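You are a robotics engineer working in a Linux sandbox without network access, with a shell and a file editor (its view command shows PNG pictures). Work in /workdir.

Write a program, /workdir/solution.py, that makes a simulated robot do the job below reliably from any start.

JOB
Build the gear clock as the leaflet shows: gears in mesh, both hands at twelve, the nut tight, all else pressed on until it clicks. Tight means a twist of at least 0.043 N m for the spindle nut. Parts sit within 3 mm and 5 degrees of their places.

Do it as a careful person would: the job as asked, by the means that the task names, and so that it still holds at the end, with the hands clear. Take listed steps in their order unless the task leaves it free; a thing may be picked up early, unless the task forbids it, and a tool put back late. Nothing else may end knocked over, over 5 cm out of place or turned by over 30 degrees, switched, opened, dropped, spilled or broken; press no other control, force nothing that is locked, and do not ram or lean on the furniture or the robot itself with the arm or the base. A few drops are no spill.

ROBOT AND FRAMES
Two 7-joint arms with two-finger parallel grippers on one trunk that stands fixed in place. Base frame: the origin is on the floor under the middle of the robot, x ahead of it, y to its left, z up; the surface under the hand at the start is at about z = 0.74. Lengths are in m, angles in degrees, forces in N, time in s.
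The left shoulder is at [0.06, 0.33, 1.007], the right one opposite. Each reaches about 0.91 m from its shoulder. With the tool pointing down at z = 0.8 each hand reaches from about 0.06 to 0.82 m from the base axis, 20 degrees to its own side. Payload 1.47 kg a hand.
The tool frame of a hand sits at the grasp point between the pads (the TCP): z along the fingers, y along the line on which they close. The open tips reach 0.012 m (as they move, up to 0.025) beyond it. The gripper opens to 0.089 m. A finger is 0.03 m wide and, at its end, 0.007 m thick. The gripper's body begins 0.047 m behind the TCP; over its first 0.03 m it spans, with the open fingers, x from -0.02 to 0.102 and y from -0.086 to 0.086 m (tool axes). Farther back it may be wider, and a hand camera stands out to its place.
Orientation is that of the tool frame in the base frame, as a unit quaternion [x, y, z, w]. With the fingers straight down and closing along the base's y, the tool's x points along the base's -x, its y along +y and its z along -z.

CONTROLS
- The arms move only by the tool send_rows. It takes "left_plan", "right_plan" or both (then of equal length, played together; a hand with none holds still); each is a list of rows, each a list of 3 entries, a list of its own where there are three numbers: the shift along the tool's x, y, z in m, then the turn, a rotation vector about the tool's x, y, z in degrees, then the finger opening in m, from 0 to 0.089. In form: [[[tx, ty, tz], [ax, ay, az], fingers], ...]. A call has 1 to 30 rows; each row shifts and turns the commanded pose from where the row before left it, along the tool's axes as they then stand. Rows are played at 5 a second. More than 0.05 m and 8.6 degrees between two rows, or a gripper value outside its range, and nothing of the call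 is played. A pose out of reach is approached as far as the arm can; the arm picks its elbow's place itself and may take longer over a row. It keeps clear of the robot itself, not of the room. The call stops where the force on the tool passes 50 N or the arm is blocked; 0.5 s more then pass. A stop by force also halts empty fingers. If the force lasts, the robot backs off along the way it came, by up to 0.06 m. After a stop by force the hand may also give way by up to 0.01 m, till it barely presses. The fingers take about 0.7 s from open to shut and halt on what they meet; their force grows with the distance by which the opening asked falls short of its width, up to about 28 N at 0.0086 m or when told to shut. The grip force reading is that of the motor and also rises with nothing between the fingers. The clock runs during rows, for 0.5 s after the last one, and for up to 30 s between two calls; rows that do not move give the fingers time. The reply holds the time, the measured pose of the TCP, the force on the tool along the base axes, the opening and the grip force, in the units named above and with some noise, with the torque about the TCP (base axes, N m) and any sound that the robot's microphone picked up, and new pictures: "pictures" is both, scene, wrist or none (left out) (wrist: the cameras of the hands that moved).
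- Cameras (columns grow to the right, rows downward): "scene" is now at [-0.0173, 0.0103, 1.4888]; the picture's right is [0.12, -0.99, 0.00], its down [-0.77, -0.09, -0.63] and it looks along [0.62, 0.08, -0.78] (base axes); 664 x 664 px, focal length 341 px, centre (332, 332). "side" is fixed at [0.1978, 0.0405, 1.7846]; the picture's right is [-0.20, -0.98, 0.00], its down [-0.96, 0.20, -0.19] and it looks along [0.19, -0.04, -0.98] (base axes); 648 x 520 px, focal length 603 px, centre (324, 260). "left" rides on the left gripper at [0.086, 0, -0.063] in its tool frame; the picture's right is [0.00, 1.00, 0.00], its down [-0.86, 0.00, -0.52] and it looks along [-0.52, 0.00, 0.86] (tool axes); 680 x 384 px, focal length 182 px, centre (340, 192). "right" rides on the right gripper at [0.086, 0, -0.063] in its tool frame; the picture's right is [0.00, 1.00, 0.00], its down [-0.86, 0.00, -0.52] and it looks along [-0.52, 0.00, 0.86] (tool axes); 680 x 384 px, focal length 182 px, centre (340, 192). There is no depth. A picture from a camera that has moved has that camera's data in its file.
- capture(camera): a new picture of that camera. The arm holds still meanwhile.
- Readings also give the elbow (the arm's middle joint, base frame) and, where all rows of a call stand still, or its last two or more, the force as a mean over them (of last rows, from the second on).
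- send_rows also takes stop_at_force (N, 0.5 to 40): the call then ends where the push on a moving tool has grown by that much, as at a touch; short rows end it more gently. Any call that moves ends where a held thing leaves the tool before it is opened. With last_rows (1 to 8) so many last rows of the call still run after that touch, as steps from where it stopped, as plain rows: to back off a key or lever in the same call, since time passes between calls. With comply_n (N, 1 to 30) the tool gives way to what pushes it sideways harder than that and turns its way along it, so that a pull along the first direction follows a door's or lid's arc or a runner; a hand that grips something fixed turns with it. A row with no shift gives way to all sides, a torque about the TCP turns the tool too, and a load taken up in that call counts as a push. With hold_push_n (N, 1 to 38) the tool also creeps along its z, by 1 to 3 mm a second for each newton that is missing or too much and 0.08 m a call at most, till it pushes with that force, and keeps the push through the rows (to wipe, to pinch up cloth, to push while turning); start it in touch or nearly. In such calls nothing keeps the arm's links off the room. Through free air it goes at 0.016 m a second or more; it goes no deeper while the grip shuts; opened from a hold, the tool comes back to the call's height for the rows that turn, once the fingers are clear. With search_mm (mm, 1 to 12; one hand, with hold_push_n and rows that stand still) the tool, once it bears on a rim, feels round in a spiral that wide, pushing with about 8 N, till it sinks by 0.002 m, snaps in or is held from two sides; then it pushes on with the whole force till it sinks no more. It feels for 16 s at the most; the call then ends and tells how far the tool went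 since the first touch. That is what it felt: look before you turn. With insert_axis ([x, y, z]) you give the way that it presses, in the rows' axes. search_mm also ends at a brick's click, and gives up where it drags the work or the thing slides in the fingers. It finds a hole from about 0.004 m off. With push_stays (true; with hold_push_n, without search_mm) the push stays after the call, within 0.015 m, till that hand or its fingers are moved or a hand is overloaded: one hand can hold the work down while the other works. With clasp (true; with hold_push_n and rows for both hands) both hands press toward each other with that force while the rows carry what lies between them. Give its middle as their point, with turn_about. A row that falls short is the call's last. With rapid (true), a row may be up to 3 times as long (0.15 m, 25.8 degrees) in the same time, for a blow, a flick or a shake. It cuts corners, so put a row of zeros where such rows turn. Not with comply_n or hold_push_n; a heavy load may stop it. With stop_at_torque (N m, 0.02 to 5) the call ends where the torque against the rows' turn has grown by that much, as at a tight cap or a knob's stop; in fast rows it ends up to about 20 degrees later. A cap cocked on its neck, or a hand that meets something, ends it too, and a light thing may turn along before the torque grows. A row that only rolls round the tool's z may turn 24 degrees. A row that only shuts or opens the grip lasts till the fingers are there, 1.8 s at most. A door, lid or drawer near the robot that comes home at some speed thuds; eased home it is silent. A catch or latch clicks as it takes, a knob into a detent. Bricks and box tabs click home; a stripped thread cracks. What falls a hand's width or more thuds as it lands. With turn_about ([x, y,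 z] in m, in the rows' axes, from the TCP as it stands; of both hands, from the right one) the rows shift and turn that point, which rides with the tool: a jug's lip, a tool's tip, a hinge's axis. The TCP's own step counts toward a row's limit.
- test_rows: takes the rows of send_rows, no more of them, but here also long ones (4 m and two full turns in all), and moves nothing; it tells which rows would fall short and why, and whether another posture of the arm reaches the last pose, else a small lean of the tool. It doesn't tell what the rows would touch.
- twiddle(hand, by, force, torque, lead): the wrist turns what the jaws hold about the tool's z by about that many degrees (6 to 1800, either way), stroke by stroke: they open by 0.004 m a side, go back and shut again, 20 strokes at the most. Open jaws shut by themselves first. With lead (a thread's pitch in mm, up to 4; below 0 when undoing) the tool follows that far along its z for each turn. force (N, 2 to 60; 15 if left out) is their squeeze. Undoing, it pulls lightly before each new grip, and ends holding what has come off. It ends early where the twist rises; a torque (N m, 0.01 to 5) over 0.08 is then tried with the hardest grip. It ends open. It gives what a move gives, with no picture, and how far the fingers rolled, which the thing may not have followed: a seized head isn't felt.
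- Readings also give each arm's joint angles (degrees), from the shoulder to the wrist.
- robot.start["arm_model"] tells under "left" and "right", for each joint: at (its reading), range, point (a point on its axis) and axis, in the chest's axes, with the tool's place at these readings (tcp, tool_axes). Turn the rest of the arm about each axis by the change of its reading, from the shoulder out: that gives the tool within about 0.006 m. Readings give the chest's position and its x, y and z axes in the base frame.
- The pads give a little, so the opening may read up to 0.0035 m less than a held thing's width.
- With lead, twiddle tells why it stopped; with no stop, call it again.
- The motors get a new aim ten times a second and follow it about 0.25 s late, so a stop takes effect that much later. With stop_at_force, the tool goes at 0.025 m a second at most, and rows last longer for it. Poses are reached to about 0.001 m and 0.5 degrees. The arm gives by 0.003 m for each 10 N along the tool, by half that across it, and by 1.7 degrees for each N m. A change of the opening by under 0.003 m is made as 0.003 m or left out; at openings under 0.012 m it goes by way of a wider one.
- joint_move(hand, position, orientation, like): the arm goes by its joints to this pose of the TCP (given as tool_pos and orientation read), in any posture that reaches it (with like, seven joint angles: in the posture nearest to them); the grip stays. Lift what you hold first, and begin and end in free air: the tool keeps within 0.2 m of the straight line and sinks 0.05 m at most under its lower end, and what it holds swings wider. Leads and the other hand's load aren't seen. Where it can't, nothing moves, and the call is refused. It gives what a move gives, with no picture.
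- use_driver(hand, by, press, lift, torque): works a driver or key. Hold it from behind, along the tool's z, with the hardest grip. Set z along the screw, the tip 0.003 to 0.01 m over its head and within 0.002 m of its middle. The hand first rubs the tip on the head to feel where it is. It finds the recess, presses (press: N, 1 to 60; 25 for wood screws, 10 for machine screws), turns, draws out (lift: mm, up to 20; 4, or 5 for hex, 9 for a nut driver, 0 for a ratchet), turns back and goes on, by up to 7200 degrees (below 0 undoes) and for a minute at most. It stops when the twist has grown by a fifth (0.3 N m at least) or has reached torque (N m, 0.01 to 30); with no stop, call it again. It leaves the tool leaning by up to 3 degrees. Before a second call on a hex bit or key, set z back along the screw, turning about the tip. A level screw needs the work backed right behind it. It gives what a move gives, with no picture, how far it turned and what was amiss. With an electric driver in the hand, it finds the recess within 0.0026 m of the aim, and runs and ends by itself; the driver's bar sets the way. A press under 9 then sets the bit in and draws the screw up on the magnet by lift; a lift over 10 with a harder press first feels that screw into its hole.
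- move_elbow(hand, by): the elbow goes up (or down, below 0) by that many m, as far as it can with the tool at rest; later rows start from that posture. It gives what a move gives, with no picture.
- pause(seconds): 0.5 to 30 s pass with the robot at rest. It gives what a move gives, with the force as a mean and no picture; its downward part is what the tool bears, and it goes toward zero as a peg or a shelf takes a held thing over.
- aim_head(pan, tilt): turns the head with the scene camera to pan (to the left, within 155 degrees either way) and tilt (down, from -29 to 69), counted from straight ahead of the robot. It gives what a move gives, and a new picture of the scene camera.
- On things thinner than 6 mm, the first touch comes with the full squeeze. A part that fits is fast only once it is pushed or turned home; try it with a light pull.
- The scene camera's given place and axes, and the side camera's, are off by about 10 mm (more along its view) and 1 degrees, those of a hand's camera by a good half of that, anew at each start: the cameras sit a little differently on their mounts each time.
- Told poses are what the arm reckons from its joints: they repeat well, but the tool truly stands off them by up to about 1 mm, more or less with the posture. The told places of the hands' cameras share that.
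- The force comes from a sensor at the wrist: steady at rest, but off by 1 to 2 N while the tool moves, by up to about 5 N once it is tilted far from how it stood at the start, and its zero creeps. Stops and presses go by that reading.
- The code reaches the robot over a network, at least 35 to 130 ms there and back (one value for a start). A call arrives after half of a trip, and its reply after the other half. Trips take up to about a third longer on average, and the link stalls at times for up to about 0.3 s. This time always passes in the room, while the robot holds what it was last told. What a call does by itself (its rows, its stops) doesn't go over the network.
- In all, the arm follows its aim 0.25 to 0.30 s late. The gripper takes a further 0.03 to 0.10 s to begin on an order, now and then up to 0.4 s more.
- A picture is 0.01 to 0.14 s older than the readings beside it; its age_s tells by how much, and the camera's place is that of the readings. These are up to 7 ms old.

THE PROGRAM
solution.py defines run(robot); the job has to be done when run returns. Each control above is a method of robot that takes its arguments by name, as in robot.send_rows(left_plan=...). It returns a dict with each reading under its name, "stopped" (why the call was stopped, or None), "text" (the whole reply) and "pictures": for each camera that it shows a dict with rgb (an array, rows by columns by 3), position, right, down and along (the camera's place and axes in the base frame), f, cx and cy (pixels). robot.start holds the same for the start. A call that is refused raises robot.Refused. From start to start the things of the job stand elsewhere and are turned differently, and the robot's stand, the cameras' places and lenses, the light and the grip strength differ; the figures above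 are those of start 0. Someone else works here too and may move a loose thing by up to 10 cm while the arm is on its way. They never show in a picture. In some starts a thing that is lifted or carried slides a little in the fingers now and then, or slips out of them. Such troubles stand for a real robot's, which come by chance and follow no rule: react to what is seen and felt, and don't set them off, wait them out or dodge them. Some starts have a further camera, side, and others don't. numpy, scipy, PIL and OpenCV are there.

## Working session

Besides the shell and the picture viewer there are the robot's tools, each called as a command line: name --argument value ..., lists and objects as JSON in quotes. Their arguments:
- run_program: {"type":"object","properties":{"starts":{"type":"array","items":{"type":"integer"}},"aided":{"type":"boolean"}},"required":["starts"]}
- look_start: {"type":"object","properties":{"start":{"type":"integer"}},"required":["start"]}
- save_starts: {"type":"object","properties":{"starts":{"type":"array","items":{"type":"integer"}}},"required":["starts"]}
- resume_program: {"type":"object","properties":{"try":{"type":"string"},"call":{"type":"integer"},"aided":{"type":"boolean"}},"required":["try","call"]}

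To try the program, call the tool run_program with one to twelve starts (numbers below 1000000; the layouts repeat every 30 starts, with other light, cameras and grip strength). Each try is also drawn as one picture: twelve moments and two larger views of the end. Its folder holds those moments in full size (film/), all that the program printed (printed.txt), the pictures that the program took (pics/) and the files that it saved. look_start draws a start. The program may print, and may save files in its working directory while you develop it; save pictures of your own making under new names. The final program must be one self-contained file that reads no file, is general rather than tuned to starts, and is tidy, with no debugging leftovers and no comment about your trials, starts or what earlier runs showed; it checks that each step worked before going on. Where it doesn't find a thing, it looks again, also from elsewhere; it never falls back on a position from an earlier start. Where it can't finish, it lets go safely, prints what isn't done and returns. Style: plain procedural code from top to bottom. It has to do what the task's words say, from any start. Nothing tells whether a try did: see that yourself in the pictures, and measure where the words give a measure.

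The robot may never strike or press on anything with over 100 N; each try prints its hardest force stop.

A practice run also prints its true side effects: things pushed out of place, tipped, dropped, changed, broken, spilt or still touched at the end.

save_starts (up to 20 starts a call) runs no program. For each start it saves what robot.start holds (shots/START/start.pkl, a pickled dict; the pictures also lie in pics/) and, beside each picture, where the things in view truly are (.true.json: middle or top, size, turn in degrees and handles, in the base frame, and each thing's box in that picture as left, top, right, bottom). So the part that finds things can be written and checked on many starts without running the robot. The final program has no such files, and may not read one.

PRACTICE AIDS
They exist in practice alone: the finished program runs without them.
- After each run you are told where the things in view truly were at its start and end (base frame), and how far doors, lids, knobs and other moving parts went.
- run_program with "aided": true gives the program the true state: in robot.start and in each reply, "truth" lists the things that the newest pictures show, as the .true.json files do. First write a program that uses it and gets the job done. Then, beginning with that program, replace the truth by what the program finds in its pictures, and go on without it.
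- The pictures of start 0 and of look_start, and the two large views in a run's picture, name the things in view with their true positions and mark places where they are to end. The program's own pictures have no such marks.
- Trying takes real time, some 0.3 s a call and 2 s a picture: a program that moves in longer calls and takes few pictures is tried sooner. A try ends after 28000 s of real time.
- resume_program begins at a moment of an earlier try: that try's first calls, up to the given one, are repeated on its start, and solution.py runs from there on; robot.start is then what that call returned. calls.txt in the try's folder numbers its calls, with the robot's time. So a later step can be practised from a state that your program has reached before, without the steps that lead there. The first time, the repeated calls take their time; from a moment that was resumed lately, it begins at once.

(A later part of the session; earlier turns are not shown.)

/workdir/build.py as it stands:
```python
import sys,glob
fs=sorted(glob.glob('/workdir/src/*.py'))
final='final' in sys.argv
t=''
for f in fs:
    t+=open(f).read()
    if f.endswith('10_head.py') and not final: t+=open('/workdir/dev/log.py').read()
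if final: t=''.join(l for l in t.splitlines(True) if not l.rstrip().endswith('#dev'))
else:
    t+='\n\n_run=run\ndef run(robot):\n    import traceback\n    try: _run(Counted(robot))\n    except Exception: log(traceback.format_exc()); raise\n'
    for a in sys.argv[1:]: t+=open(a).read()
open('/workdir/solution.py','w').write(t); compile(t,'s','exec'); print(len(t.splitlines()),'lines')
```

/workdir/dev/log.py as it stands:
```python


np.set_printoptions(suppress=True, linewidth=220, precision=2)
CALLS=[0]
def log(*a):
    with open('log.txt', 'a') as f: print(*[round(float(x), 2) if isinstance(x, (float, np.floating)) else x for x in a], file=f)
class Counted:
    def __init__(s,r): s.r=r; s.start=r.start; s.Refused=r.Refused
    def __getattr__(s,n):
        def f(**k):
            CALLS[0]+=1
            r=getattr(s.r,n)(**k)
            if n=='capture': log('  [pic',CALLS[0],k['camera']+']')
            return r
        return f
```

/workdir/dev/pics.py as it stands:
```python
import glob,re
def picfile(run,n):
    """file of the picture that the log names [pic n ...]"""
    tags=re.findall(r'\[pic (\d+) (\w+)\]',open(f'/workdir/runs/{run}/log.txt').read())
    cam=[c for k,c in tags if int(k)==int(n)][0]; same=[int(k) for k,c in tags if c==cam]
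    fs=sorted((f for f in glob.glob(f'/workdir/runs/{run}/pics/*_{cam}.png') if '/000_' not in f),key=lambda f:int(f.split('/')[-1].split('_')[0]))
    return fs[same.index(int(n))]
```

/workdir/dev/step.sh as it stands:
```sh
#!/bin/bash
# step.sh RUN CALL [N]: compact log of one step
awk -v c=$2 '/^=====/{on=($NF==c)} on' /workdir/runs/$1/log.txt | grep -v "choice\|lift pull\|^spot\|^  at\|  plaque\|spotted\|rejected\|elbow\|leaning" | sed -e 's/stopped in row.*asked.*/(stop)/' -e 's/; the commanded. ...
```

```bash
cd /workdir; cat src/80_fit.py; cat dev/x_torth.py
```

```text
# Fitting a part

def seat_yaw(job, arm, step, cost=0):
    """A yaw over a seat at which the fingers clear the axles and a further cost, given per yaw, is low."""
    seat = seat_of(job, step)
    yaws = yaw_choices(arm, seat)
    axles = np.array([on_plaque(job.plaque, axle) for axle in AXLES if apart(axle, step.spot) > 1])
    room = apart(finger_prints(seat, yaws, step.part.width + 7)[:, :, None], axles).min((1, 2))
    return yaws[np.argmin(cost + 0.02 * abs(yaws - easy_yaw(arm, seat)) + np.clip(15 - room, 0, None))]


def carry_over_pin(job, arm, step):
    """Carries the held part to just over its pin, turned as it has to sit. Tells if it is still held."""
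    yaws = yaw_choices(arm, seat_of(job, step))
    cramped = np.minimum(np.arange(len(yaws)), np.arange(len(yaws))[::-1]) < 4
    yaw = seat_yaw(job, arm, step, abs(turn_missing(job, step, yaws + arm.held[3])) + 6 * cramped)
    goal = tool_for(arm, seat_of(job, step, step.pin + 4), yaw)
    if travel(job, arm, goal, yaw) and holds(arm, step.part):
        lower(arm, goal[2], 4, 3)
        play(arm, [(STILL, STILL)])
    return holds(arm, step.part) and apart(arm.at, goal) < 4


def line_up(job, arm, step):
    """Measures the held part against the plaque in one picture and turns it right.

    Returns the TCP's place with the part on the pin's top, or None if the part or the plaque is lost.
    """
    refound = False
    for _ in range(4):
        pose = in_hand(arm, arm.held)
        far = apart(pose, seat_of(job, step)) > 6 or pose[2] > job.plaque[2] + step.pin + 15
        if far and not carry_over_pin(job, arm, step):
            return None
        view = look(arm)
        if not track_plaque(job, view) and not refound:
            refound = refind_plaque(job, arm)
            if not refound:
                return None
            continue
        arm.held = fit_hold(view, arm, step.part)
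        pose = in_hand(arm, arm.held)
        if apart(pose, seat_of(job, step)) <= 6:
            yaws = yaw_choices(arm, pose)
            yaw = np.clip(yaw_of(arm.axes) + turn_missing(job, step, pose[3]), yaws.min() - 6, yaws.max() + 6)
            go(arm, tool_for(arm, seat_of(job, step, step.pin + 2), yaw), yaw)
            return tool_for(arm, seat_of(job, step, step.pin), yaw_of(arm.axes))
    return None


def gauge_slide(arm, part, top):
    """Rests the rim of a part that has slid in the fingers on its pin, to learn how far it has slid along them."""
    centre_on(arm, top + part.width / 4 * arm.axes[:, 1])
    lower(arm, top[2] - 8, 3.5)
    arm.held += (top[2] - arm.at[2]) * np.array([-1, 0, 1, 0])
    log("  GAUGE", top[2] - arm.at[2])  #dev
    glide(arm, arm.aim + 6 * UP, step=2)


def put_on_pin(job, arm, step):
    """Lowers the held part onto its pin, trying beside the aim while it lands on the pin's top. Tells if it went on."""
    arm.clicked = False
    for radius in (0.7, 1.0, 1.4, 1.8):
        along, depths = arm.held[0], []
        top = line_up(job, arm, step)
        if top is not None and abs(arm.held[0] - along) > 1.5:
            gauge_slide(arm, step.part, top)
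            top = line_up(job, arm, step)
        if top is None:
            return False
        for shift in [STILL] + [radius * spin(yaw_of(arm.axes) + angle)[:, 0] for angle in (180, 0, 120, 240, 60, 300)]:
            centre_on(arm, top + shift)
            bottom, zero = top[2] - step.pin + step.home - 2, arm.force[2]
            lower(arm, bottom, 3.5)
            sunk = top[2] - arm.at[2]
            log("  sunk", sunk, "foot", step.pin - sunk, "xy err", (spin(-yaw_of(arm.axes)) @ (arm.at - top))[:2])  #dev
            if not holds(arm, step.part):
                return False
            on_pin = sunk > (1.2 if step.part.fit == "screw" else 3)
            if not on_pin:
                glide(arm, arm.aim + 4 * UP, step=2, rest=3)
                on_pin = zero - arm.force[2] > 2.2
                log("  pull", zero - arm.force[2])  #dev
            elif step.part.fit != "screw" and step.pin - sunk > step.home + 2.5:
                lower(arm, bottom, 7)
                log("  pushed on: foot", step.pin - top[2] + arm.at[2])  #dev
            if on_pin:
                release(job, arm)
                return True
            depths.append(sunk)
            if min(depths) < -1.5 or min(depths) > 1.2 and len(depths) > 2:
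                arm.held += min(depths) * np.array([-1, 0, 1, 0])
                break
    return False


def lost_over_pin(job, arm, step):
    """Tells if the part has left the fingers over a tall pin, on which it may sit now, and if so draws them clear."""
    lost = not holds(arm, step.part) and step.home > 10 and apart(arm.at, seat_of(job, step)) < 40
    if lost:
        release(job, arm)
    return lost


def look_at_seat(job, arm, step, turn=0):
    """A picture from over a seat that also updates the plaque's pose, or None."""
    arm.opening = 60
    for refound in (False, True):
        seat = seat_of(job, step)
        yaws = yaw_choices(arm, seat)
        travel(job, arm, seat, np.clip(seat_yaw(job, arm, step) + turn * arm.side, yaws.min(), yaws.max()))
        view = look(arm)
        if track_plaque(job, view) or refound:
            return view
        if not refind_plaque(job, arm):
            break
    return None


def touch_top(job, arm, step):
    """Touches a part's top with the fingertips, either side of a pin that stands out. Returns its foot's height."""
    arm.opening = 0 if step.pin < step.home + step.part.height else step.part.width / 2 + 2.6
    top = seat_of(job, step, step.home + step.part.height + TIP)
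    travel(job, arm, top, seat_yaw(job, arm, step))
    if not lower(arm, max(top[2] + 8, job.plaque[2] + step.pin + TIP + 3), 3, 3):
        centre_on(arm, top)
        lower(arm, top[2] - 6, 3)
    log("  touch: foot", tips_level(arm) - job.plaque[2] - step.part.height, "gap", arm.gap, arm.clicked)  #dev
    return tips_level(arm) - job.plaque[2] - step.part.height


def gear_turn(job, arm, step):
    """The turn that a gear on its axle lacks to mesh, or None if it isn't there."""
    part = step.part
    for turn in (0, 35, 70):
        view = look_at_seat(job, arm, step, turn)
        if view is None:
            break
        view = brightened(view)
        poses = np.array([np.r_[seat_of(job, step, height), yaw] for height in np.arange(-1, 12, 1.5) + step.home
                          for yaw in np.arange(0, part.period, 3)])
        pose = poses[edge_scores(view, part.outline, poses, 0.7).argmax()]
        pose, score = fit_part(view, part, pose, 0, 0)
        log("  seen", score, pose[:3] - seat_of(job, step), "lacks", turn_missing(job, step, pose[3]))  #dev
        if score > 0.27:
            step.yaw = pose[3] - job.plaque[3]
            return turn_missing(job, step, pose[3])
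    return None


def hand_turn(job, arm, step):
    """The turn that a hand on the spindle lacks to point at twelve, or None if it isn't seen."""
    blade, best, lacking = step.part.blade, 0.35, None
    for turn in (0, 35, 70):
        view = look_at_seat(job, arm, step, turn)
        if view is None:
            break
        poses = np.array([np.r_[seat_of(job, step, step.home), yaw] for yaw in range(0, 360, 2)])
        pose = poses[edge_scores(view, blade, poses, 0.7).argmax()]
        pose, _ = fit_outline(lambda trial: [(view, trial)], blade, pose, [0.4, 0.4, 0.01, 5], [1.5, 1.2, 1.2], swell=0.5)
        score = edge_scores(view, blade, pose)
        log("  blade", step.name, score, "lacks", turn_missing(job, step, pose[3]))  #dev
        if score > best:
            best, lacking = score, turn_missing(job, step, pose[3])
        if best > 0.58:
            break
    return lacking


def turn_on_pin(job, arm, step, foot, turn):
    """Grips a part on its pin, turns it and lets it down. A hand goes beyond its aim first, which frees its catch."""
    log("TURN on pin", turn)  #dev
    yaws = yaw_choices(arm, seat_of(job, step))
    askew = off_flats(step.part, job.plaque[3] + 90 - turn - yaws)
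    turn = np.clip(turn, -np.ptp(yaws) / 2, np.ptp(yaws) / 2)
    yaw = seat_yaw(job, arm, step, abs((yaws + turn)[:, None] - yaws).min(1) + 3 * abs(askew))
    goal = seat_of(job, step, foot + step.part.tips + TIP)
    arm.opening = step.part.width + 8
    travel(job, arm, goal, yaw)
    lower(arm, goal[2], 4, 2)
    centre_on(arm, goal)
    set_fingers(arm, 0)
    if step.part.fit == "click":
        glide(arm, arm.aim, facing(yaw + turn + 7 * np.sign(turn)), turn_step=4)
    glide(arm, arm.aim, facing(yaw + turn), turn_step=4)
    lower(arm, arm.aim[2] - foot + step.home - 2, 3.5)
    release(job, arm)


def mesh(job, arm, step):
    """Checks by sight and touch that a gear is down on its axle, and turns it into mesh if it rides on its mate."""
    for wiggle in (0, 4, -4, 8, -8, 0):
        turn = gear_turn(job, arm, step)
        if turn is None:
            return False
        foot = touch_top(job, arm, step)
        if abs(foot - step.home) < 1.4:
            return True
        turn_on_pin(job, arm, step, max(foot, step.home), turn + wiggle)
    return False


def is_on_pin(job, arm, step):
    return look_at_seat(job, arm, step) is not None and touch_top(job, arm, step) > step.home - 3.5


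def click_on(job, arm, step):
    """Presses on a part until it clicks, giving way to the side so that the push stays straight."""
    for _ in range(3):
        if not is_on_pin(job, arm, step):
            return False
        if arm.clicked:
            return True
        play(arm, [(STILL, STILL)] * 2)
        start, zero = arm.aim, arm.force
        for _ in range(30):
            load = arm.force - zero
            if arm.clicked or load[2] > 38 or not glide(arm, arm.aim + np.r_[0.3 * load[:2], -1.5]):
                break
        log("  pressed", load, "foot", tips_level(arm) - job.plaque[2] - step.part.height, arm.clicked)  #dev
        glide(arm, start, step=5)
        if arm.clicked:
            return True
    return False


def set_to_twelve(job, arm, step):
    """Turns a hand on the spindle until it is seen to point at twelve, and clicks it home again where that frees it."""
    for tolerance in (2, 2, 2.5, 2.5, 3, 3, 3.5, 4):
        turn = hand_turn(job, arm, step)
        if turn is None or abs(turn) < tolerance:
            return turn is not None
        turn_on_pin(job, arm, step, step.home, turn)
        if not click_on(job, arm, step):
            break
    return False


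def twist_home(arm, last_yaw, zero):
    """Turns the held nut on in small steps while its twist rises. Returns the twist that it bore over three steps."""
    twists = [0, 0, 0]
    while len(twists) < 18 and yaw_of(arm.aim_axes) > last_yaw and min(twists[-3:]) < 0.07:
        glide(arm, arm.aim, facing(yaw_of(arm.aim_axes) - 2.5), rest=2)
        twists.append(arm.twist - zero)
        if len(twists) > 11 and max(twists[-3:]) < 0.02:
            break
    log("   twists", np.array(twists[3:]), arm.gap)  #dev
    return min(twists[-3:])


def tighten(job, arm, step):
    """Screws the nut down stroke by stroke. Tells if it is down and tight."""
    resisted = 0
    for stroke in range(50):
        arm.opening = step.part.width + 9
        if stroke % 5 == 0 or arm.aim[2] > job.plaque[2] + TRAVEL - 5:
            if look_at_seat(job, arm, step) is None:
                return False
            arm.opening = step.part.width + 9
            travel(job, arm, seat_of(job, step), yaw_choices(arm, seat_of(job, step)).max())
            lower(arm, job.plaque[2] + step.home + 3.5 + TIP, 4, 2)
        grip = seat_of(job, step, step.home + 3.5 + TIP)
        yaws = yaw_choices(arm, grip)
        glide(arm, grip, facing(yaws.max()), turn_step=8.5, rest=2)
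        centre_on(arm, grip)
        zero = arm.twist
        set_fingers(arm, 0)
        log("  stroke", stroke, "gap", arm.gap, "zero", zero, arm.twist, (arm.at - grip))  #dev
        if not holds(arm, step.part):
            release(job, arm)
            return False
        if resisted and twist_home(arm, yaws.min(), zero) > max(0.05, 0.075 - 0.006 * resisted):
            release(job, arm)
            if touch_top(job, arm, step) < step.home + 2.2:
                return True
            rise(job, arm)
            continue
        free = glide(arm, arm.aim, facing(yaws.min()), turn_step=7, stop_at_torque=0.04)
        resisted = 0 if free else resisted + 1
        if resisted: log("   resists", arm.twist - zero, yaw_of(arm.axes))  #dev
        set_fingers(arm, step.part.width + 9)
    return False


def fasten(job, arm, step):
    """Finishes a part that has been put on its pin. Tells if it is there and fast."""
    if step.part.fit == "mesh":
        return mesh(job, arm, step)
    if step.part.fit == "screw":
        return is_on_pin(job, arm, step) and tighten(job, arm, step)
    return click_on(job, arm, step)


def bring_within_reach(job):
    """Draws the plaque nearer by an axle or the bare spindle while a seat that is still to fill lies too far off."""
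    for _ in range(3):
        waiting = [step for step in job.steps if not step.done]
        seat = max((seat_of(job, step) for step in waiting), key=lambda point: stretch(handiest(job, point), point))
        excess = stretch(handiest(job, seat), seat) - REACH
        if excess < 5:
            return
        posts = [step for step in job.steps if step.name == "cap" or step.name == "hour hand" and not step.done]
        post = min(posts, key=lambda step: (min(stretch(arm, seat_of(job, step)) for arm in job.arms) > REACH + 10,
                                            apart(seat_of(job, step), seat)))
        arm = use(job, handiest(job, seat_of(job, post)))
        if look_at_seat(job, arm, post) is None:
            return
        grip = seat_of(job, post, 16 + TIP)
        arm.opening = 26
        log("DRAW plaque", post.spot, excess)  #dev
        if travel(job, arm, grip, seat_yaw(job, arm, post)) and not lower(arm, grip[2], 4, 2):
            set_fingers(arm, 0)
            glide(arm, arm.aim - [min(45, 1.3 * excess + 15), 0, 0], step=4, stop_at_force=25)
            log("  drawn", arm.gap, arm.force, arm.stopped)  #dev
        release(job, arm)
        refind_plaque(job, arm)


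def make_room(job, arm, sight):
    """Frees a part that lies against the plaque's edge or among the things on it. Returns where it should be then."""
    if past_edge(job.plaque, sight.pose) < -3:
        return drag_clear(job, arm, sight)
    push_plaque(job, arm, sight.pose)
    return sight.pose


def do_step(job, step):
    """Fetches a part and fits it, beginning anew when it is missed, lost or has to be set down."""
    failed, duds, left_at, lost_at, shoves = [], [], None, None, 0
    for _ in range(30):
        bring_within_reach(job)
        sight = find_part(job, step, left_at, lost_at, duds)
        if sight is None and not duds:
            return False
        if sight is None:
            duds = []
            continue
        grip = choose_grip(job, step, sight, failed)
        arm = use(job, grip.arm)
        arm.lost_at = None
        higher = grasp(job, arm, sight, grip, 3 + 4 * min(len(failed) + bool(sight.part.lean), 3))
        if arm.held is None:
            log("GRASP failed")  #dev
            failed.append(grip)
            left_at = sight.pose if len(failed) > 1 or step.name in job.upset else None
            beyond = past_edge(job.plaque, sight.pose)
            hemmed = step.name in job.upset and (len(failed) > 2 if beyond < -3 else beyond < step.part.radius + 14)
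            if len(failed) > 5 or higher < 3 and arm.gap < 10:
                failed, duds = [], duds + [sight.pose]
            elif hemmed and shoves < 4:
                failed, shoves, left_at, lost_at = [], shoves + 1, make_room(job, arm, sight), None
            continue
        if step.name not in job.upset and past_edge(job.plaque, arm.source) > 50 and stretch(arm, arm.source) < 620:
            arm.vacated.append((step.part.radius, arm.source))
        if sight.part.lean or sight.slope.any() or grip.shift or higher > 3:
            left_at = set_aside(job, arm, sight, grip)
        elif not can_fit(job, arm, seat_of(job, step)):
            left_at = hand_over(job, arm, step, sight)
        elif put_on_pin(job, arm, step) or lost_over_pin(job, arm, step):
            if fasten(job, arm, step):
                return step.part.period != 360 or set_to_twelve(job, arm, step)
            log("FASTEN failed")  #dev
            left_at, arm.lost_at = None, seat_of(job, step)
        elif holds(arm, step.part):
            left_at = rest_spot(job, arm) if step.name in job.upset else arm.source
            put_down(job, arm, left_at, grip.yaw)
        else:
            log("LOST", arm.gap, arm.lost_at)  #dev
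            left_at, arm.lost_at = None, arm.at if arm.lost_at is None else arm.lost_at
            release(job, arm)
        failed, lost_at = [], arm.lost_at
        if lost_at is not None or sight.part.lean:
            job.upset.add(step.name)
    return False


def make_job(robot):
    return SimpleNamespace(robot=robot, arms=[make_arm(robot, "left", 1), make_arm(robot, "right", -1)], arm=None,
                           plaque=np.array([500.0, 0, 759, 0]), steps=leaflet_steps(), viewpoints=list(VIEWPOINTS),
                           centre=None, upset=set())


def build(job):
    for step in job.steps:
        if step.done: continue  #dev
        log("=====", step.name, "call", CALLS[0])  #dev
        step.done = do_step(job, step)
        if not step.done:
            break
        if step is job.steps[-1]: [hand_turn(job, job.arm, s) for s in job.steps[12:14] if stretch(job.arm, seat_of(job, s)) < 700]  #dev


def run(robot):
    job = make_job(robot)
    try:
        if get_ready(job):
            build(job)
    except robot.Refused as refusal:
        print("The robot refused a move:", refusal)
    if job.arm is not None:
        if job.arm.held is not None:
            put_down(job, job.arm, job.arm.source, yaw_of(job.arm.axes))
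        park(job, job.arm)
    missing = [step.name for step in job.steps if not step.done]
    print("Not done: " + ", ".join(missing) if missing else "The clock is built.")
def body(job):
    rng=np.random.default_rng(int(job.plaque[0]*10)+SEED); carry=globals()['carry_over_pin']; dropped=[]
    def clumsy(job,arm,step):
        key=id(step)
        if dropped.count(key)>1 or not WHICH(step): return carry(job,arm,step)
        dropped.append(key); goal=with_height(arm.aim+(seat_of(job,step)-arm.aim)*rng.uniform(.1,1),job.plaque[2]+TRAVEL)
        way=unit(goal-arm.aim); yaw=yaw_of(arm.aim_axes); go(arm,goal-20*way,easy_yaw(arm,goal)); yaw=yaw_of(arm.aim_axes)
        glide(arm,arm.aim,facing(yaw)@turned([0,rng.uniform(-TILT,TILT),0]))
        plan=[[(arm.aim_axes.T@way*.018).tolist(),[0,0,0],0 if i<1 else step.part.width/1000+.02] for i in range(4)]
        read(arm,arm.robot.send_rows(**{arm.name+'_plan':plan})); arm.aim,arm.aim_axes=arm.at,arm.axes
        log('TEST DROP',step.name,arm.at); arm.lost_at=arm.at; go(arm,arm.aim,yaw); set_fingers(arm,0)
        return False
    globals()['carry_over_pin']=clumsy
    bad=set(); job.viewpoints=[v for v in job.viewpoints if v[1]<200]
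    for s in job.steps[12:14]:
        if s.name in bad: continue
        log("=====", s.name, "call", CALLS[0]); s.done=do_step(job,s)
        if not s.done:
            log("STEP failed"); bad.add(s.name)
            if len(bad)>1 or s.part.fit=='mesh' or not refind_plaque(job,job.arm): break
SEED=1; TILT=15
WHICH=lambda step: step.part.period==360
_build=build
def _b(job):
    global build
    build=_build; body(job)
build=_b
```

```bash
cd /workdir/dev; cat drop_pics.py; python3 drop_pics.py 045_start0:48 045_start13:49 045_start13:476 045_start2:48 045_start3:489 045_start6:162
```

```text
"""drop_pics.py RUN:CALL ...: the first pictures after the drop in that step, and the last identify picture"""
import sys,re,cv2,numpy as np
from pics import picfile
ims=[]
for spec in sys.argv[1:]:
    run,c=spec.split(':'); t=open(f'/workdir/runs/{run}/log.txt').read()
    s=[x for x in t.split('===== ')[1:] if x.split('\n')[0].endswith(' '+c)][0]
    s=s[s.find('LOST') if 'LOST' in s else 0:]; n=re.findall(r'\[pic (\d+)',s)[0]
    im=cv2.resize(cv2.imread(picfile(run,n))[0:300,110:570],None,fx=1,fy=1); cv2.putText(im,f'{run[9:]}:{c} {s and n}',(4,16),0,.6,(0,0,255),2); ims.append(im)
while len(ims)%4: ims.append(ims[0]*0)
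cv2.imwrite('/workdir/dev/a.png',np.vstack([np.hstack(ims[i:i+4]) for i in range(0,len(ims),4)]))
```

View /workdir/dev/a.png

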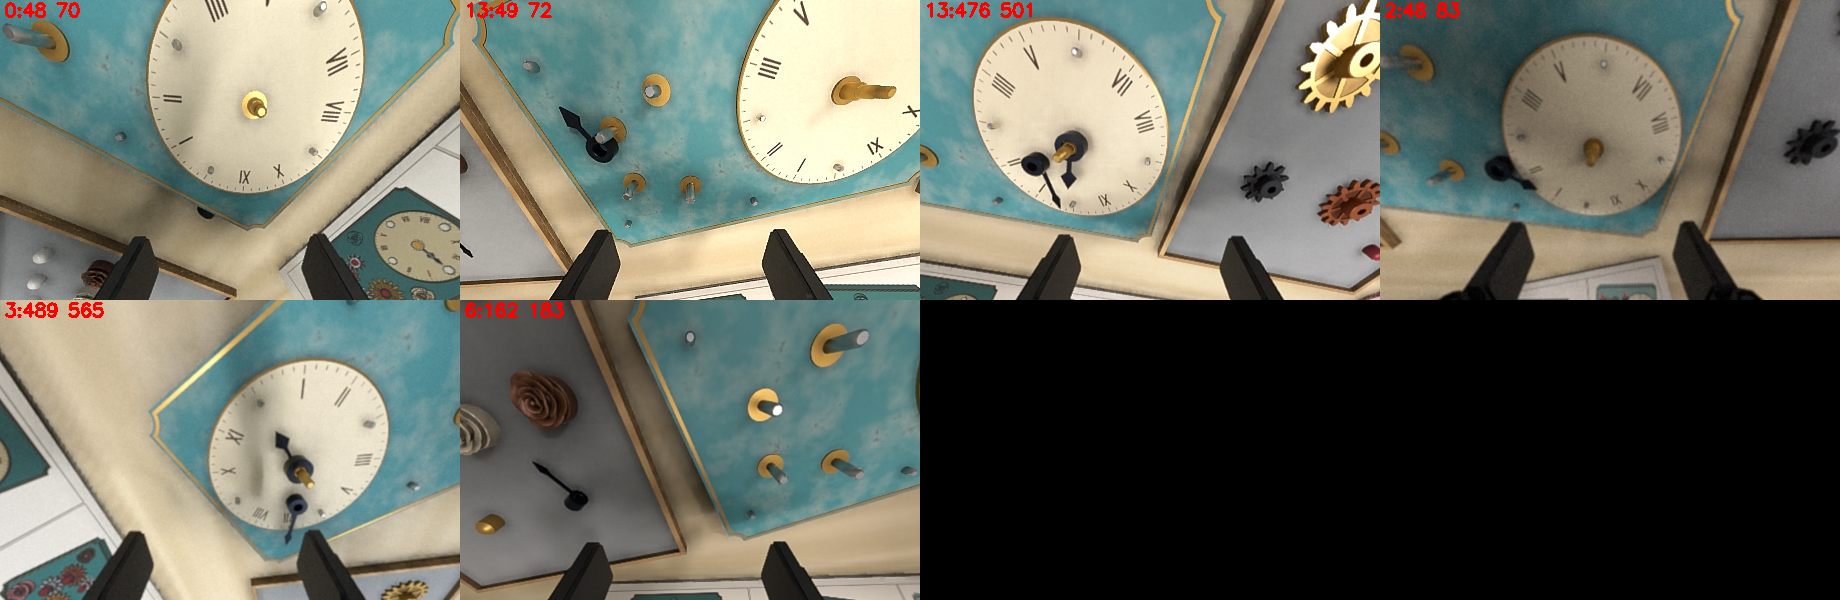

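```bash
cd /workdir; W=170 dev/step.sh 045_start9 179 60; echo; W=170 dev/step.sh 045_start3 489 40; grep -n "force" runs/045_start3/log.txt | head
```

```text
===== minute hand call 179| survey (0, -270) right | felt -0.63 yaw -21.03 shift 0| grip 12.7 [ 0.19 0.6 -28.7 22.5 ] [ 520.63 -290.17 744.9 ]|TEST DROP minute hand [520.
210  identify [ 519.8 -126.69 760.52 5.99] 0.59 0| felt -0.32 yaw -16.15 shift 0| grip 12.7 [ 0.12 0.6 -28.8 22.5 ] [ 519.82 -126.71 760.2 ]|TEST DROP minute hand [521.6 
231  identify [544.73 -99.45 760.52 48.51] 0.7 0| felt 5.68 yaw -18.56 shift 0 X
239  identify [544.46 -99.43 760.52 48.58] 0.7 0| felt 1.58 yaw 116.45 shift 0| grip 12.7 [ -0.17 0.6 -28.4 -67.5 ] [544.39 -99.35 762.1 ]| held [ -3.31 1.02 -28.4 -67.5 

===== minute hand call 489| survey (0, -270) right | felt -0.4 yaw -9.46 shift 0| grip 12.9 [ 0.05 0.6 -28.2 22.5 ] [ 421.95 -249.69 744.8 ]|TEST DROP minute hand [436.9 
520  identify [437.9 1.16 765.38 22.64] 0.57 0| felt 3.62 yaw -44.77 shift -10.5 X
528  identify [437.77 0.98 765.38 22.48] 0.5 0| felt 6.22 yaw 89.95 shift 10.5| grip 12.9 [ 10.58 0.6 -33.02 -67.5 ] [437.77 0.98 760.38]|PUT DOWN [398.69 34.93 760.38] 8
548  identify [398.17 35.81 760.38 22.29] 0.57 0| felt 1.82 yaw 89.98 shift 0| grip 12.9 [ 0.33 0.6 -28.4 -67.5 ] [398.09 35.83 762.2 ]|TEST DROP minute hand [481.7 -0.6 
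569  identify [438.83 49.07 760.38 72.36] 0.58 0| felt 5.22 yaw 95.44 shift 0 X
577  identify [438.73 49.4 760.38 72.79] 0.61 0| felt 6.32 yaw 5.05 shift 0| grip 0.0 [ 0.27 0.6 -32.82 67.5 ] [438.73 49.4 760.38] X
592  identify none [439.04 46.45 760.38 -76.28] -0.09
604  identify none [443.29 1.11 765.38 84.98] 0.13
608  identify [438.01 67.24 760.38 68.67] 0.57 0| felt 5.52 yaw 1.42 shift 0| !! None stopped in row 1 (right hand): the force on the tool passed its limit at 50 N (the r
DRAG [438.01 67.24 760.38 68.67] [478.01 67.24 760.38]| top 9.62| dragged [ 0.69 -0.54 32.52] [-0.1 0. 0.4]
625  identify none [462.88 74.58 760.38 -42.81] -0.01
633  identify [441.51 70.35 760.38 58.14] 0.5 0| felt 5.42 yaw -9.62 shift 0 X
641  identify [440.67 68.47 760.38 57.04] 0.54 0| felt -0.18 yaw 26.31 shift 0| grip 13.3 [ -0. 0.6 -28.7 22.5] [440.67 68.45 760.2 ]| held [ 1.51 0.34 -28.7 22.5 ] chang
772  identify none [445.46 -8.51 765.28 120.31] 0.1| survey (0, -270) right WARY
783  identify none [ 261.49 -396.72 750.28 92.25] -0.02| survey (0, 60) left WARY| survey (0, -60) right WARY| survey (-90, 170) left WARY| survey (-90, -170) right WARY
806  identify none [173.12 -68.04 750.28 80.4 ] 0.08
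810  identify none [175.62 -96.18 745.28 82.19] -0.04
814  identify none [ 265.67 -161.57 750.28 9.24] 0.12
818  identify none [ 180.84 -257.67 750.28 96.03] -0.07| survey (70, -220) right WARY
824  identify none [ 613.27 -108.35 739.28 -18.44] 0.14
828  identify none [ 336.86 -151.69 745.28 -168.48] -0.01| survey (-70, -380) right WARY
835  identify none [ 174.61 -315.1 739.28 81.93] -0.03| go short right [ 240.53 -365.46 832.98] [ 241.1 -365.6 851.8] [-0. 0. 0.02] [-25.0, -62.0, 18.7, 178.9, 18.6,
841  identify none [ 175.04 -356.81 739.28 82.02] -0.0| go short right [ 223.01 -420.72 832.98] [ 223. -420.4 848.8] [ 0.12 -0.02 0.03] [-42.8, -60.6, 19.0, 179.0, 1
847  identify none [ 174.18 -428.6 750.28 77. ] 0.05| survey (70, -390) right WARY| survey (-120, 0) left WARY
859  identify none [239.3 30.62 751.98 -71.14] 0.14
863  identify none [184.59 46.71 745.28 102.23] -0.07
867  identify none [172.74 -24.69 739.28 79.56] 0.02
871  identify none [179.87 36.1 750.28 92.46] -0.06| survey (70, 0) left WARY
881  identify none [611.34 -65.54 739.28 -99.9 ] 0.12
885  identify none [ 609.93 -107.04 745.28 -121.64] 0.02| survey (0, -270) right | survey (0, 60) left | survey (0, -60) right | survey (-90, 170) left | survey (-90, -17
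473:   !! None stopped in row 1 (right hand): the force on the tool passed its limit at 50 N (the readings are from after the stop); the commanded pose is now the measured one
```

```bash
cd /workdir; sed -n 462,480p runs/045_start3/log.txt | cut -c1-220; sed -n 1,200p runs/045_start9/log.txt | grep -n -A22 "minute hand call" | cut -c1-200; cat dev/crop.py
```

```text
  at [461.9, -0.5, 812.4, np.float64(-1.947861085509375), 88.9] lean -36.46
   spotted [438.19  67.35 760.38  62.37] 0.13 0
   spotted [440.6   -0.34 760.38  58.68] 0.08 0
  [pic 604 right]
  at [491.70000000000005, -62.300000000000004, 812.0, np.float64(-49.90237700494012), 88.9] lean -21.21
   identify none [443.29   1.11 765.38  84.98] 0.13
  [pic 608 right]
  at [491.9, 8.1, 812.3000000000001, np.float64(-47.64584130766628), 88.9] lean -28.5
   identify [438.01  67.24 760.38  68.67] 0.57 0 [0.57]
  choice 1.1 right 1.42 0 25.9 crowding [0.]
  felt 5.52 yaw 1.42 shift 0
   !! None stopped in row 1 (right hand): the force on the tool passed its limit at 50 N (the readings are from after the stop); the commanded pose is now the measured one
  grip 0.0 [ -1.19   0.6  -36.52  67.5 ] [438.01  67.24 760.38]
   go short right [437.95  67.2  833.08] [438.7  66.9 837.1] [ 0.09 -0.28  0.27] [24.1, 25.7, 24.8, 107.9, -14.4, 49.3, -125.0]
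GRASP failed
DRAG [438.01  67.24 760.38  68.67] [478.01  67.24 760.38]
  top 9.62
  dragged [ 0.69 -0.54 32.52] [-0.1  0.   0.4]
  [pic 625 right]
153:===== minute hand call 179
154-  survey (0, -270) right 
155-  [pic 182 right]
156-  at [467.5, -326.29999999999995, 898.5, np.float64(-39.73172667688756), 88.8] lean 9.85
157-   spotted [ 520.73 -290.29  745.53    1.84] 0.55 0
158-  [pic 184 right]
159-  at [521.0, -289.8, 833.4, np.float64(-35.02225969044234), 25.6] lean -16.01
160-   spotted [ 520.55 -290.36  745.53    2.14] 0.45 0
161-   spotted [ 520.32 -289.96  745.53    1.12] 0.47 0
162-  choice 0.23 right -21.03 0 25.9 crowding [0.]
163-  felt -0.63 yaw -21.03 shift 0
164-  grip 12.7 [  0.19   0.6  -28.7   22.5 ] [ 520.63 -290.17  744.9 ]
165-  lift pull 0.0
166-TEST DROP minute hand [520.2 -70.4 833.3]
167-  [pic 199 right]
168-  at [521.3, -71.0, 833.4, np.float64(-10.668869473790002), 60.1] lean -45.85
169-  plaque [468.59 -44.84 758.22 157.18] 95 51 128 97.53
170-  touch: foot 7.29 gap 8.5 False
171-FASTEN failed
172-  [pic 206 right]
173-  at [564.9, -79.10000000000001, 811.6999999999999, np.float64(-10.440733657188618), 88.8] lean -51.46
174-   spotted [512.49 -88.87 760.52  90.85] 0.08 0
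175-   spotted [ 520.19 -126.66  760.52    6.  ] 0.47 0
import sys,cv2,numpy as np,glob
from pics import picfile
# crop.py run x0,y0,x1,y1 scale cols n1 n2 ...
run=sys.argv[1]; x0,y0,x1,y1=map(int,sys.argv[2].split(',')); sc=float(sys.argv[3]); cols=int(sys.argv[4]); ims=[]
for n in sys.argv[5:]:
    r=run
    if ':' in n: r,n=n.split(':')
    f=picfile(r,n)
    im=cv2.resize(cv2.imread(f)[y0:y1,x0:x1],None,fx=sc,fy=sc,interpolation=cv2.INTER_CUBIC); cv2.putText(im,n,(4,16),0,.6,(0,0,255),2); ims.append(im)
while len(ims)%cols: ims.append(ims[0]*0)
cv2.imwrite('/workdir/dev/a.png',np.vstack([np.hstack(ims[i:i+cols]) for i in range(0,len(ims),cols)]))
```

```bash
cd /workdir; for s in 0 13 6; do grep -E "=====|TEST DROP|identify|FASTEN|pressed|touch:" runs/045_start$s/log.txt | cut -c1-120 | head -40; echo; done
```

```text
===== hour hand call 48
TEST DROP hour hand [478.3  41.6 832.8]
   identify none [484.01 -10.58 752.02 165.54] 0.2
   identify none [460.07 268.38 739.32 166.49] 0.08
   identify none [183.43 -33.23 745.32 117.41] 0.03
   identify none [199.85 -42.14 750.32  98.54] -0.01
   identify none [612.41 -11.23 739.32  98.82] 0.19
   identify none [ 176.26 -274.78  745.32  109.87] -0.13
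   identify none [ 532.61 -349.57  739.32   68.49] 0.05
   identify none [155.87 196.37 750.32 -55.88] 0.08
   identify none [145.67 220.54 750.32  56.68] 0.02
   identify none [155.65 217.07 745.32 -53.79] 0.08
   identify none [ 610.2   -10.59  745.32 -128.29] 0.19
===== minute hand call 189
TEST DROP minute hand [477.4  12.7 832.4]
   identify [486.08 -12.19 750.23 159.81] 0.29 0 [0.29]
   identify none [445.84  -3.67 739.23   0.6 ] 0.06
   identify none [601.33 -46.39 739.23 -12.85] -0.04
   identify none [364.1    4.55 739.23   2.71] 0.05
   identify [ 480.63 -136.33  745.23    4.39] 0.62 0 [0.62]
TEST DROP minute hand [476.2 122.  833. ]
   identify [ 449.19   74.71  760.23 -147.15] 0.62 0 [0.62]
   identify [ 450.55   75.71  760.23 -147.71] 0.65 0 [0.65]
  touch: foot 13.36 gap 9.5 False
  pressed [-2.7  1.3 39.3] foot 13.41 False
  touch: foot 13.84 gap 8.8 False
  pressed [-3.3  1.9 40. ] foot 12.97 False
  touch: foot 13.54 gap 10.1 False
  pressed [-2.2  1.  38.6] foot 14.3 False
FASTEN failed
   identify none [487.85  -8.18 750.26  -0.25] 0.22
   identify none [ 493.87   72.44  754.26 -115.97] -0.1
   identify none [ 308.45 -322.59  750.26  100.18] 0.1
   identify none [ 416.6  -108.4   745.26  156.67] 0.07
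   identify [481.86  -7.54 751.96   3.82] 0.24 0 [0.24]
   identify none [180.29 199.89 739.26 106.23] -0.05
   identify none [171.64 404.36 745.26 100.71] -0.01
   identify none [208.97 119.66 745.26 146.79] -0.11
   identify none [225.07 -86.07 739.26  81.82] -0.07
   identify none [ 456.07 -113.8   745.26    2.96] 0.06

===== hour hand call 49
TEST DROP hour hand [615.6 -57.9 832.5]
   identify [ 598.43 -111.11  757.6  -159.06] 0.52 0 [0.52]
   identify [ 599.43 -110.43  762.6  -158.48] 0.6 0 [0.6]
   identify [ 599.39 -110.56  762.6  -158.67] 0.58 0 [0.58]
   identify none [ 614.3  -135.93  751.6    99.6 ] -0.15
   identify [ 599.75 -110.71  762.6  -158.77] 0.6 0 [0.6]
   identify [ 600.67 -110.85  762.6  -157.36] 0.58 0 [0.58]
   identify [ 601.02 -110.68  762.6  -157.87] 0.58 0 [0.58]
   identify none [ 605.5  -134.19  762.6  -159.24] -0.15
   identify [ 601.25 -110.99  762.6  -157.04] 0.55 0 [0.55]
   identify [ 602.46 -110.81  762.6  -156.2 ] 0.57 0 [0.57]
   identify [ 602.38 -111.09  762.6  -156.21] 0.56 0 [0.56]
   identify none [ 604.88 -136.02  762.6   -20.77] -0.17
   identify [ 602.02 -114.17  757.6  -153.14] 0.48 0 [0.48]
   identify [ 603.97 -112.92  762.6  -153.39] 0.5 0 [0.5]
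   identify [ 604.   -113.14  762.6  -153.71] 0.5 0 [0.5]
   identify [ 607.71 -127.84  762.6  -149.09] 0.51 0 [0.51]
   identify [ 610.05 -127.03  762.6  -147.77] 0.54 0 [0.54]
TEST DROP hour hand [607.8 -55.4 831.6]
   identify [610.25 -87.09 762.6  -52.34] 0.43 0 [0.43]
   identify [610.85 -89.43 762.6  -61.38] 0.47 0 [0.47]
   identify [ 642.8  -253.67  749.9   -62.24] 0.56 0 [0.56]
  touch: foot 4.6 gap 10.4 False
  pressed [-0.5 -1.3 38.1] foot 4.6 False
  touch: foot 4.35 gap 10.4 False
  pressed [-2.6 -2.5 38.3] foot 4.46 False
  touch: foot 4.78 gap 11.2 False
  pressed [-2.2 -1.9 40.6] foot 4.69 False
FASTEN failed
   identify none [625.17  35.58 753.82 160.94] 0.11
===== minute hand call 476
TEST DROP minute hand [599.7  82.7 831.9]
   identify [623.61  11.69 759.85  22.93] 0.73 0 [0.73]
   identify [623.4   11.59 759.85  23.05] 0.72 0 [0.72]
   identify [623.36  11.64 759.85  22.92] 0.72 0 [0.72]
   identify none [ 647.22    2.23  759.85 -128.45] -0.09
   identify [628.01  11.47 759.85  22.81] 0.68 0 [0.68]
   identify [627.92  11.44 759.85  22.8 ] 0.7 0 [0.7]
TEST DROP minute hand [575.1  60.6 832.7]

===== hour hand call 48
TEST DROP hour hand [484.5  53.8 831.8]
   identify [483.11  29.4  760.3   19.33] 0.65 0 [0.65]
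   identify [ 522.27 -196.25  745.3    18.98] 0.59 0 [0.59]
TEST DROP hour hand [488.4  40.7 833.4]
   identify [490.68  -6.14 758.    11.92] 0.5 0 [0.5]
  touch: foot 5.74 gap 11.2 False
  pressed [-0.2 -0.7 14.5] foot 4.24 True
===== minute hand call 162
TEST DROP minute hand [ 507.7 -121.9  832.6]
   identify none [ 520.36 -213.94  745.59 -151.83] 0.22
   identify none [ 526.18 -163.06  750.59  168.98] 0.02
   identify none [ 454.17 -153.04  739.59   -7.89] -0.04
   identify none [ 449.67 -156.74  739.59  178.51] 0.08
   identify none [ 491.3  -225.05  745.59   27.56] 0.02
   identify none [ 593.   -162.52  739.59  169.7 ] 0.09
   identify none [ 490.17 -224.99  750.59   26.52] 0.01
   identify none [361.85 172.16 745.59  -9.39] -0.01
   identify none [ 491.93 -225.59  739.59   28.14] 0.03
   identify none [246.84 146.18 745.59 164.37] -0.08
   identify none [272.41  69.23 739.59 -79.69] -0.05
   identify none [275.27 109.43 745.59 -79.49] -0.06
   identify none [ 367.19 -161.62  739.59 -107.59] 0.11
   identify none [ 270.08 -151.85  750.59   76.89] -0.1
   identify none [ 593.41 -387.92  745.59   72.66] 0.11
   identify none [230.45  40.94 739.59 144.37] -0.05
   identify none [234.53 -39.24 745.59 -86.68] -0.13
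   identify none [ 520.89 -214.23  739.59 -155.38] 0.22
   identify none [ 522.06 -216.97  745.59 -159.58] 0.21
   identify none [ 531.47 -161.73  750.59  171.74] 0.03
   identify none [ 445.23 -155.94  739.59  179.57] 0.06
   identify none [ 449.31 -157.31  745.59    2.19] 0.06
   identify none [ 492.71 -228.88  739.59   36.52] 0.02
   identify none [ 366.38 -161.69  739.59 -107.64] 0.11
   identify none [ 366.19 -388.9   739.59  107.33] 0.1
   identify none [ 593.57 -161.53  745.59  171.55] 0.1
   identify none [ 490.31 -225.36  739.59   26.53] 0.01
   identify none [251.83 155.53 739.59 107.74] -0.05
   identify none [271.37  74.2  745.59 147.31] -0.03
   identify none [275.56 110.79 745.59 -85.31] -0.05
```

```bash
cd /workdir; python3 build.py; grep -c "TEST DROP" solution.py
```

```text
1786 lines
0
```

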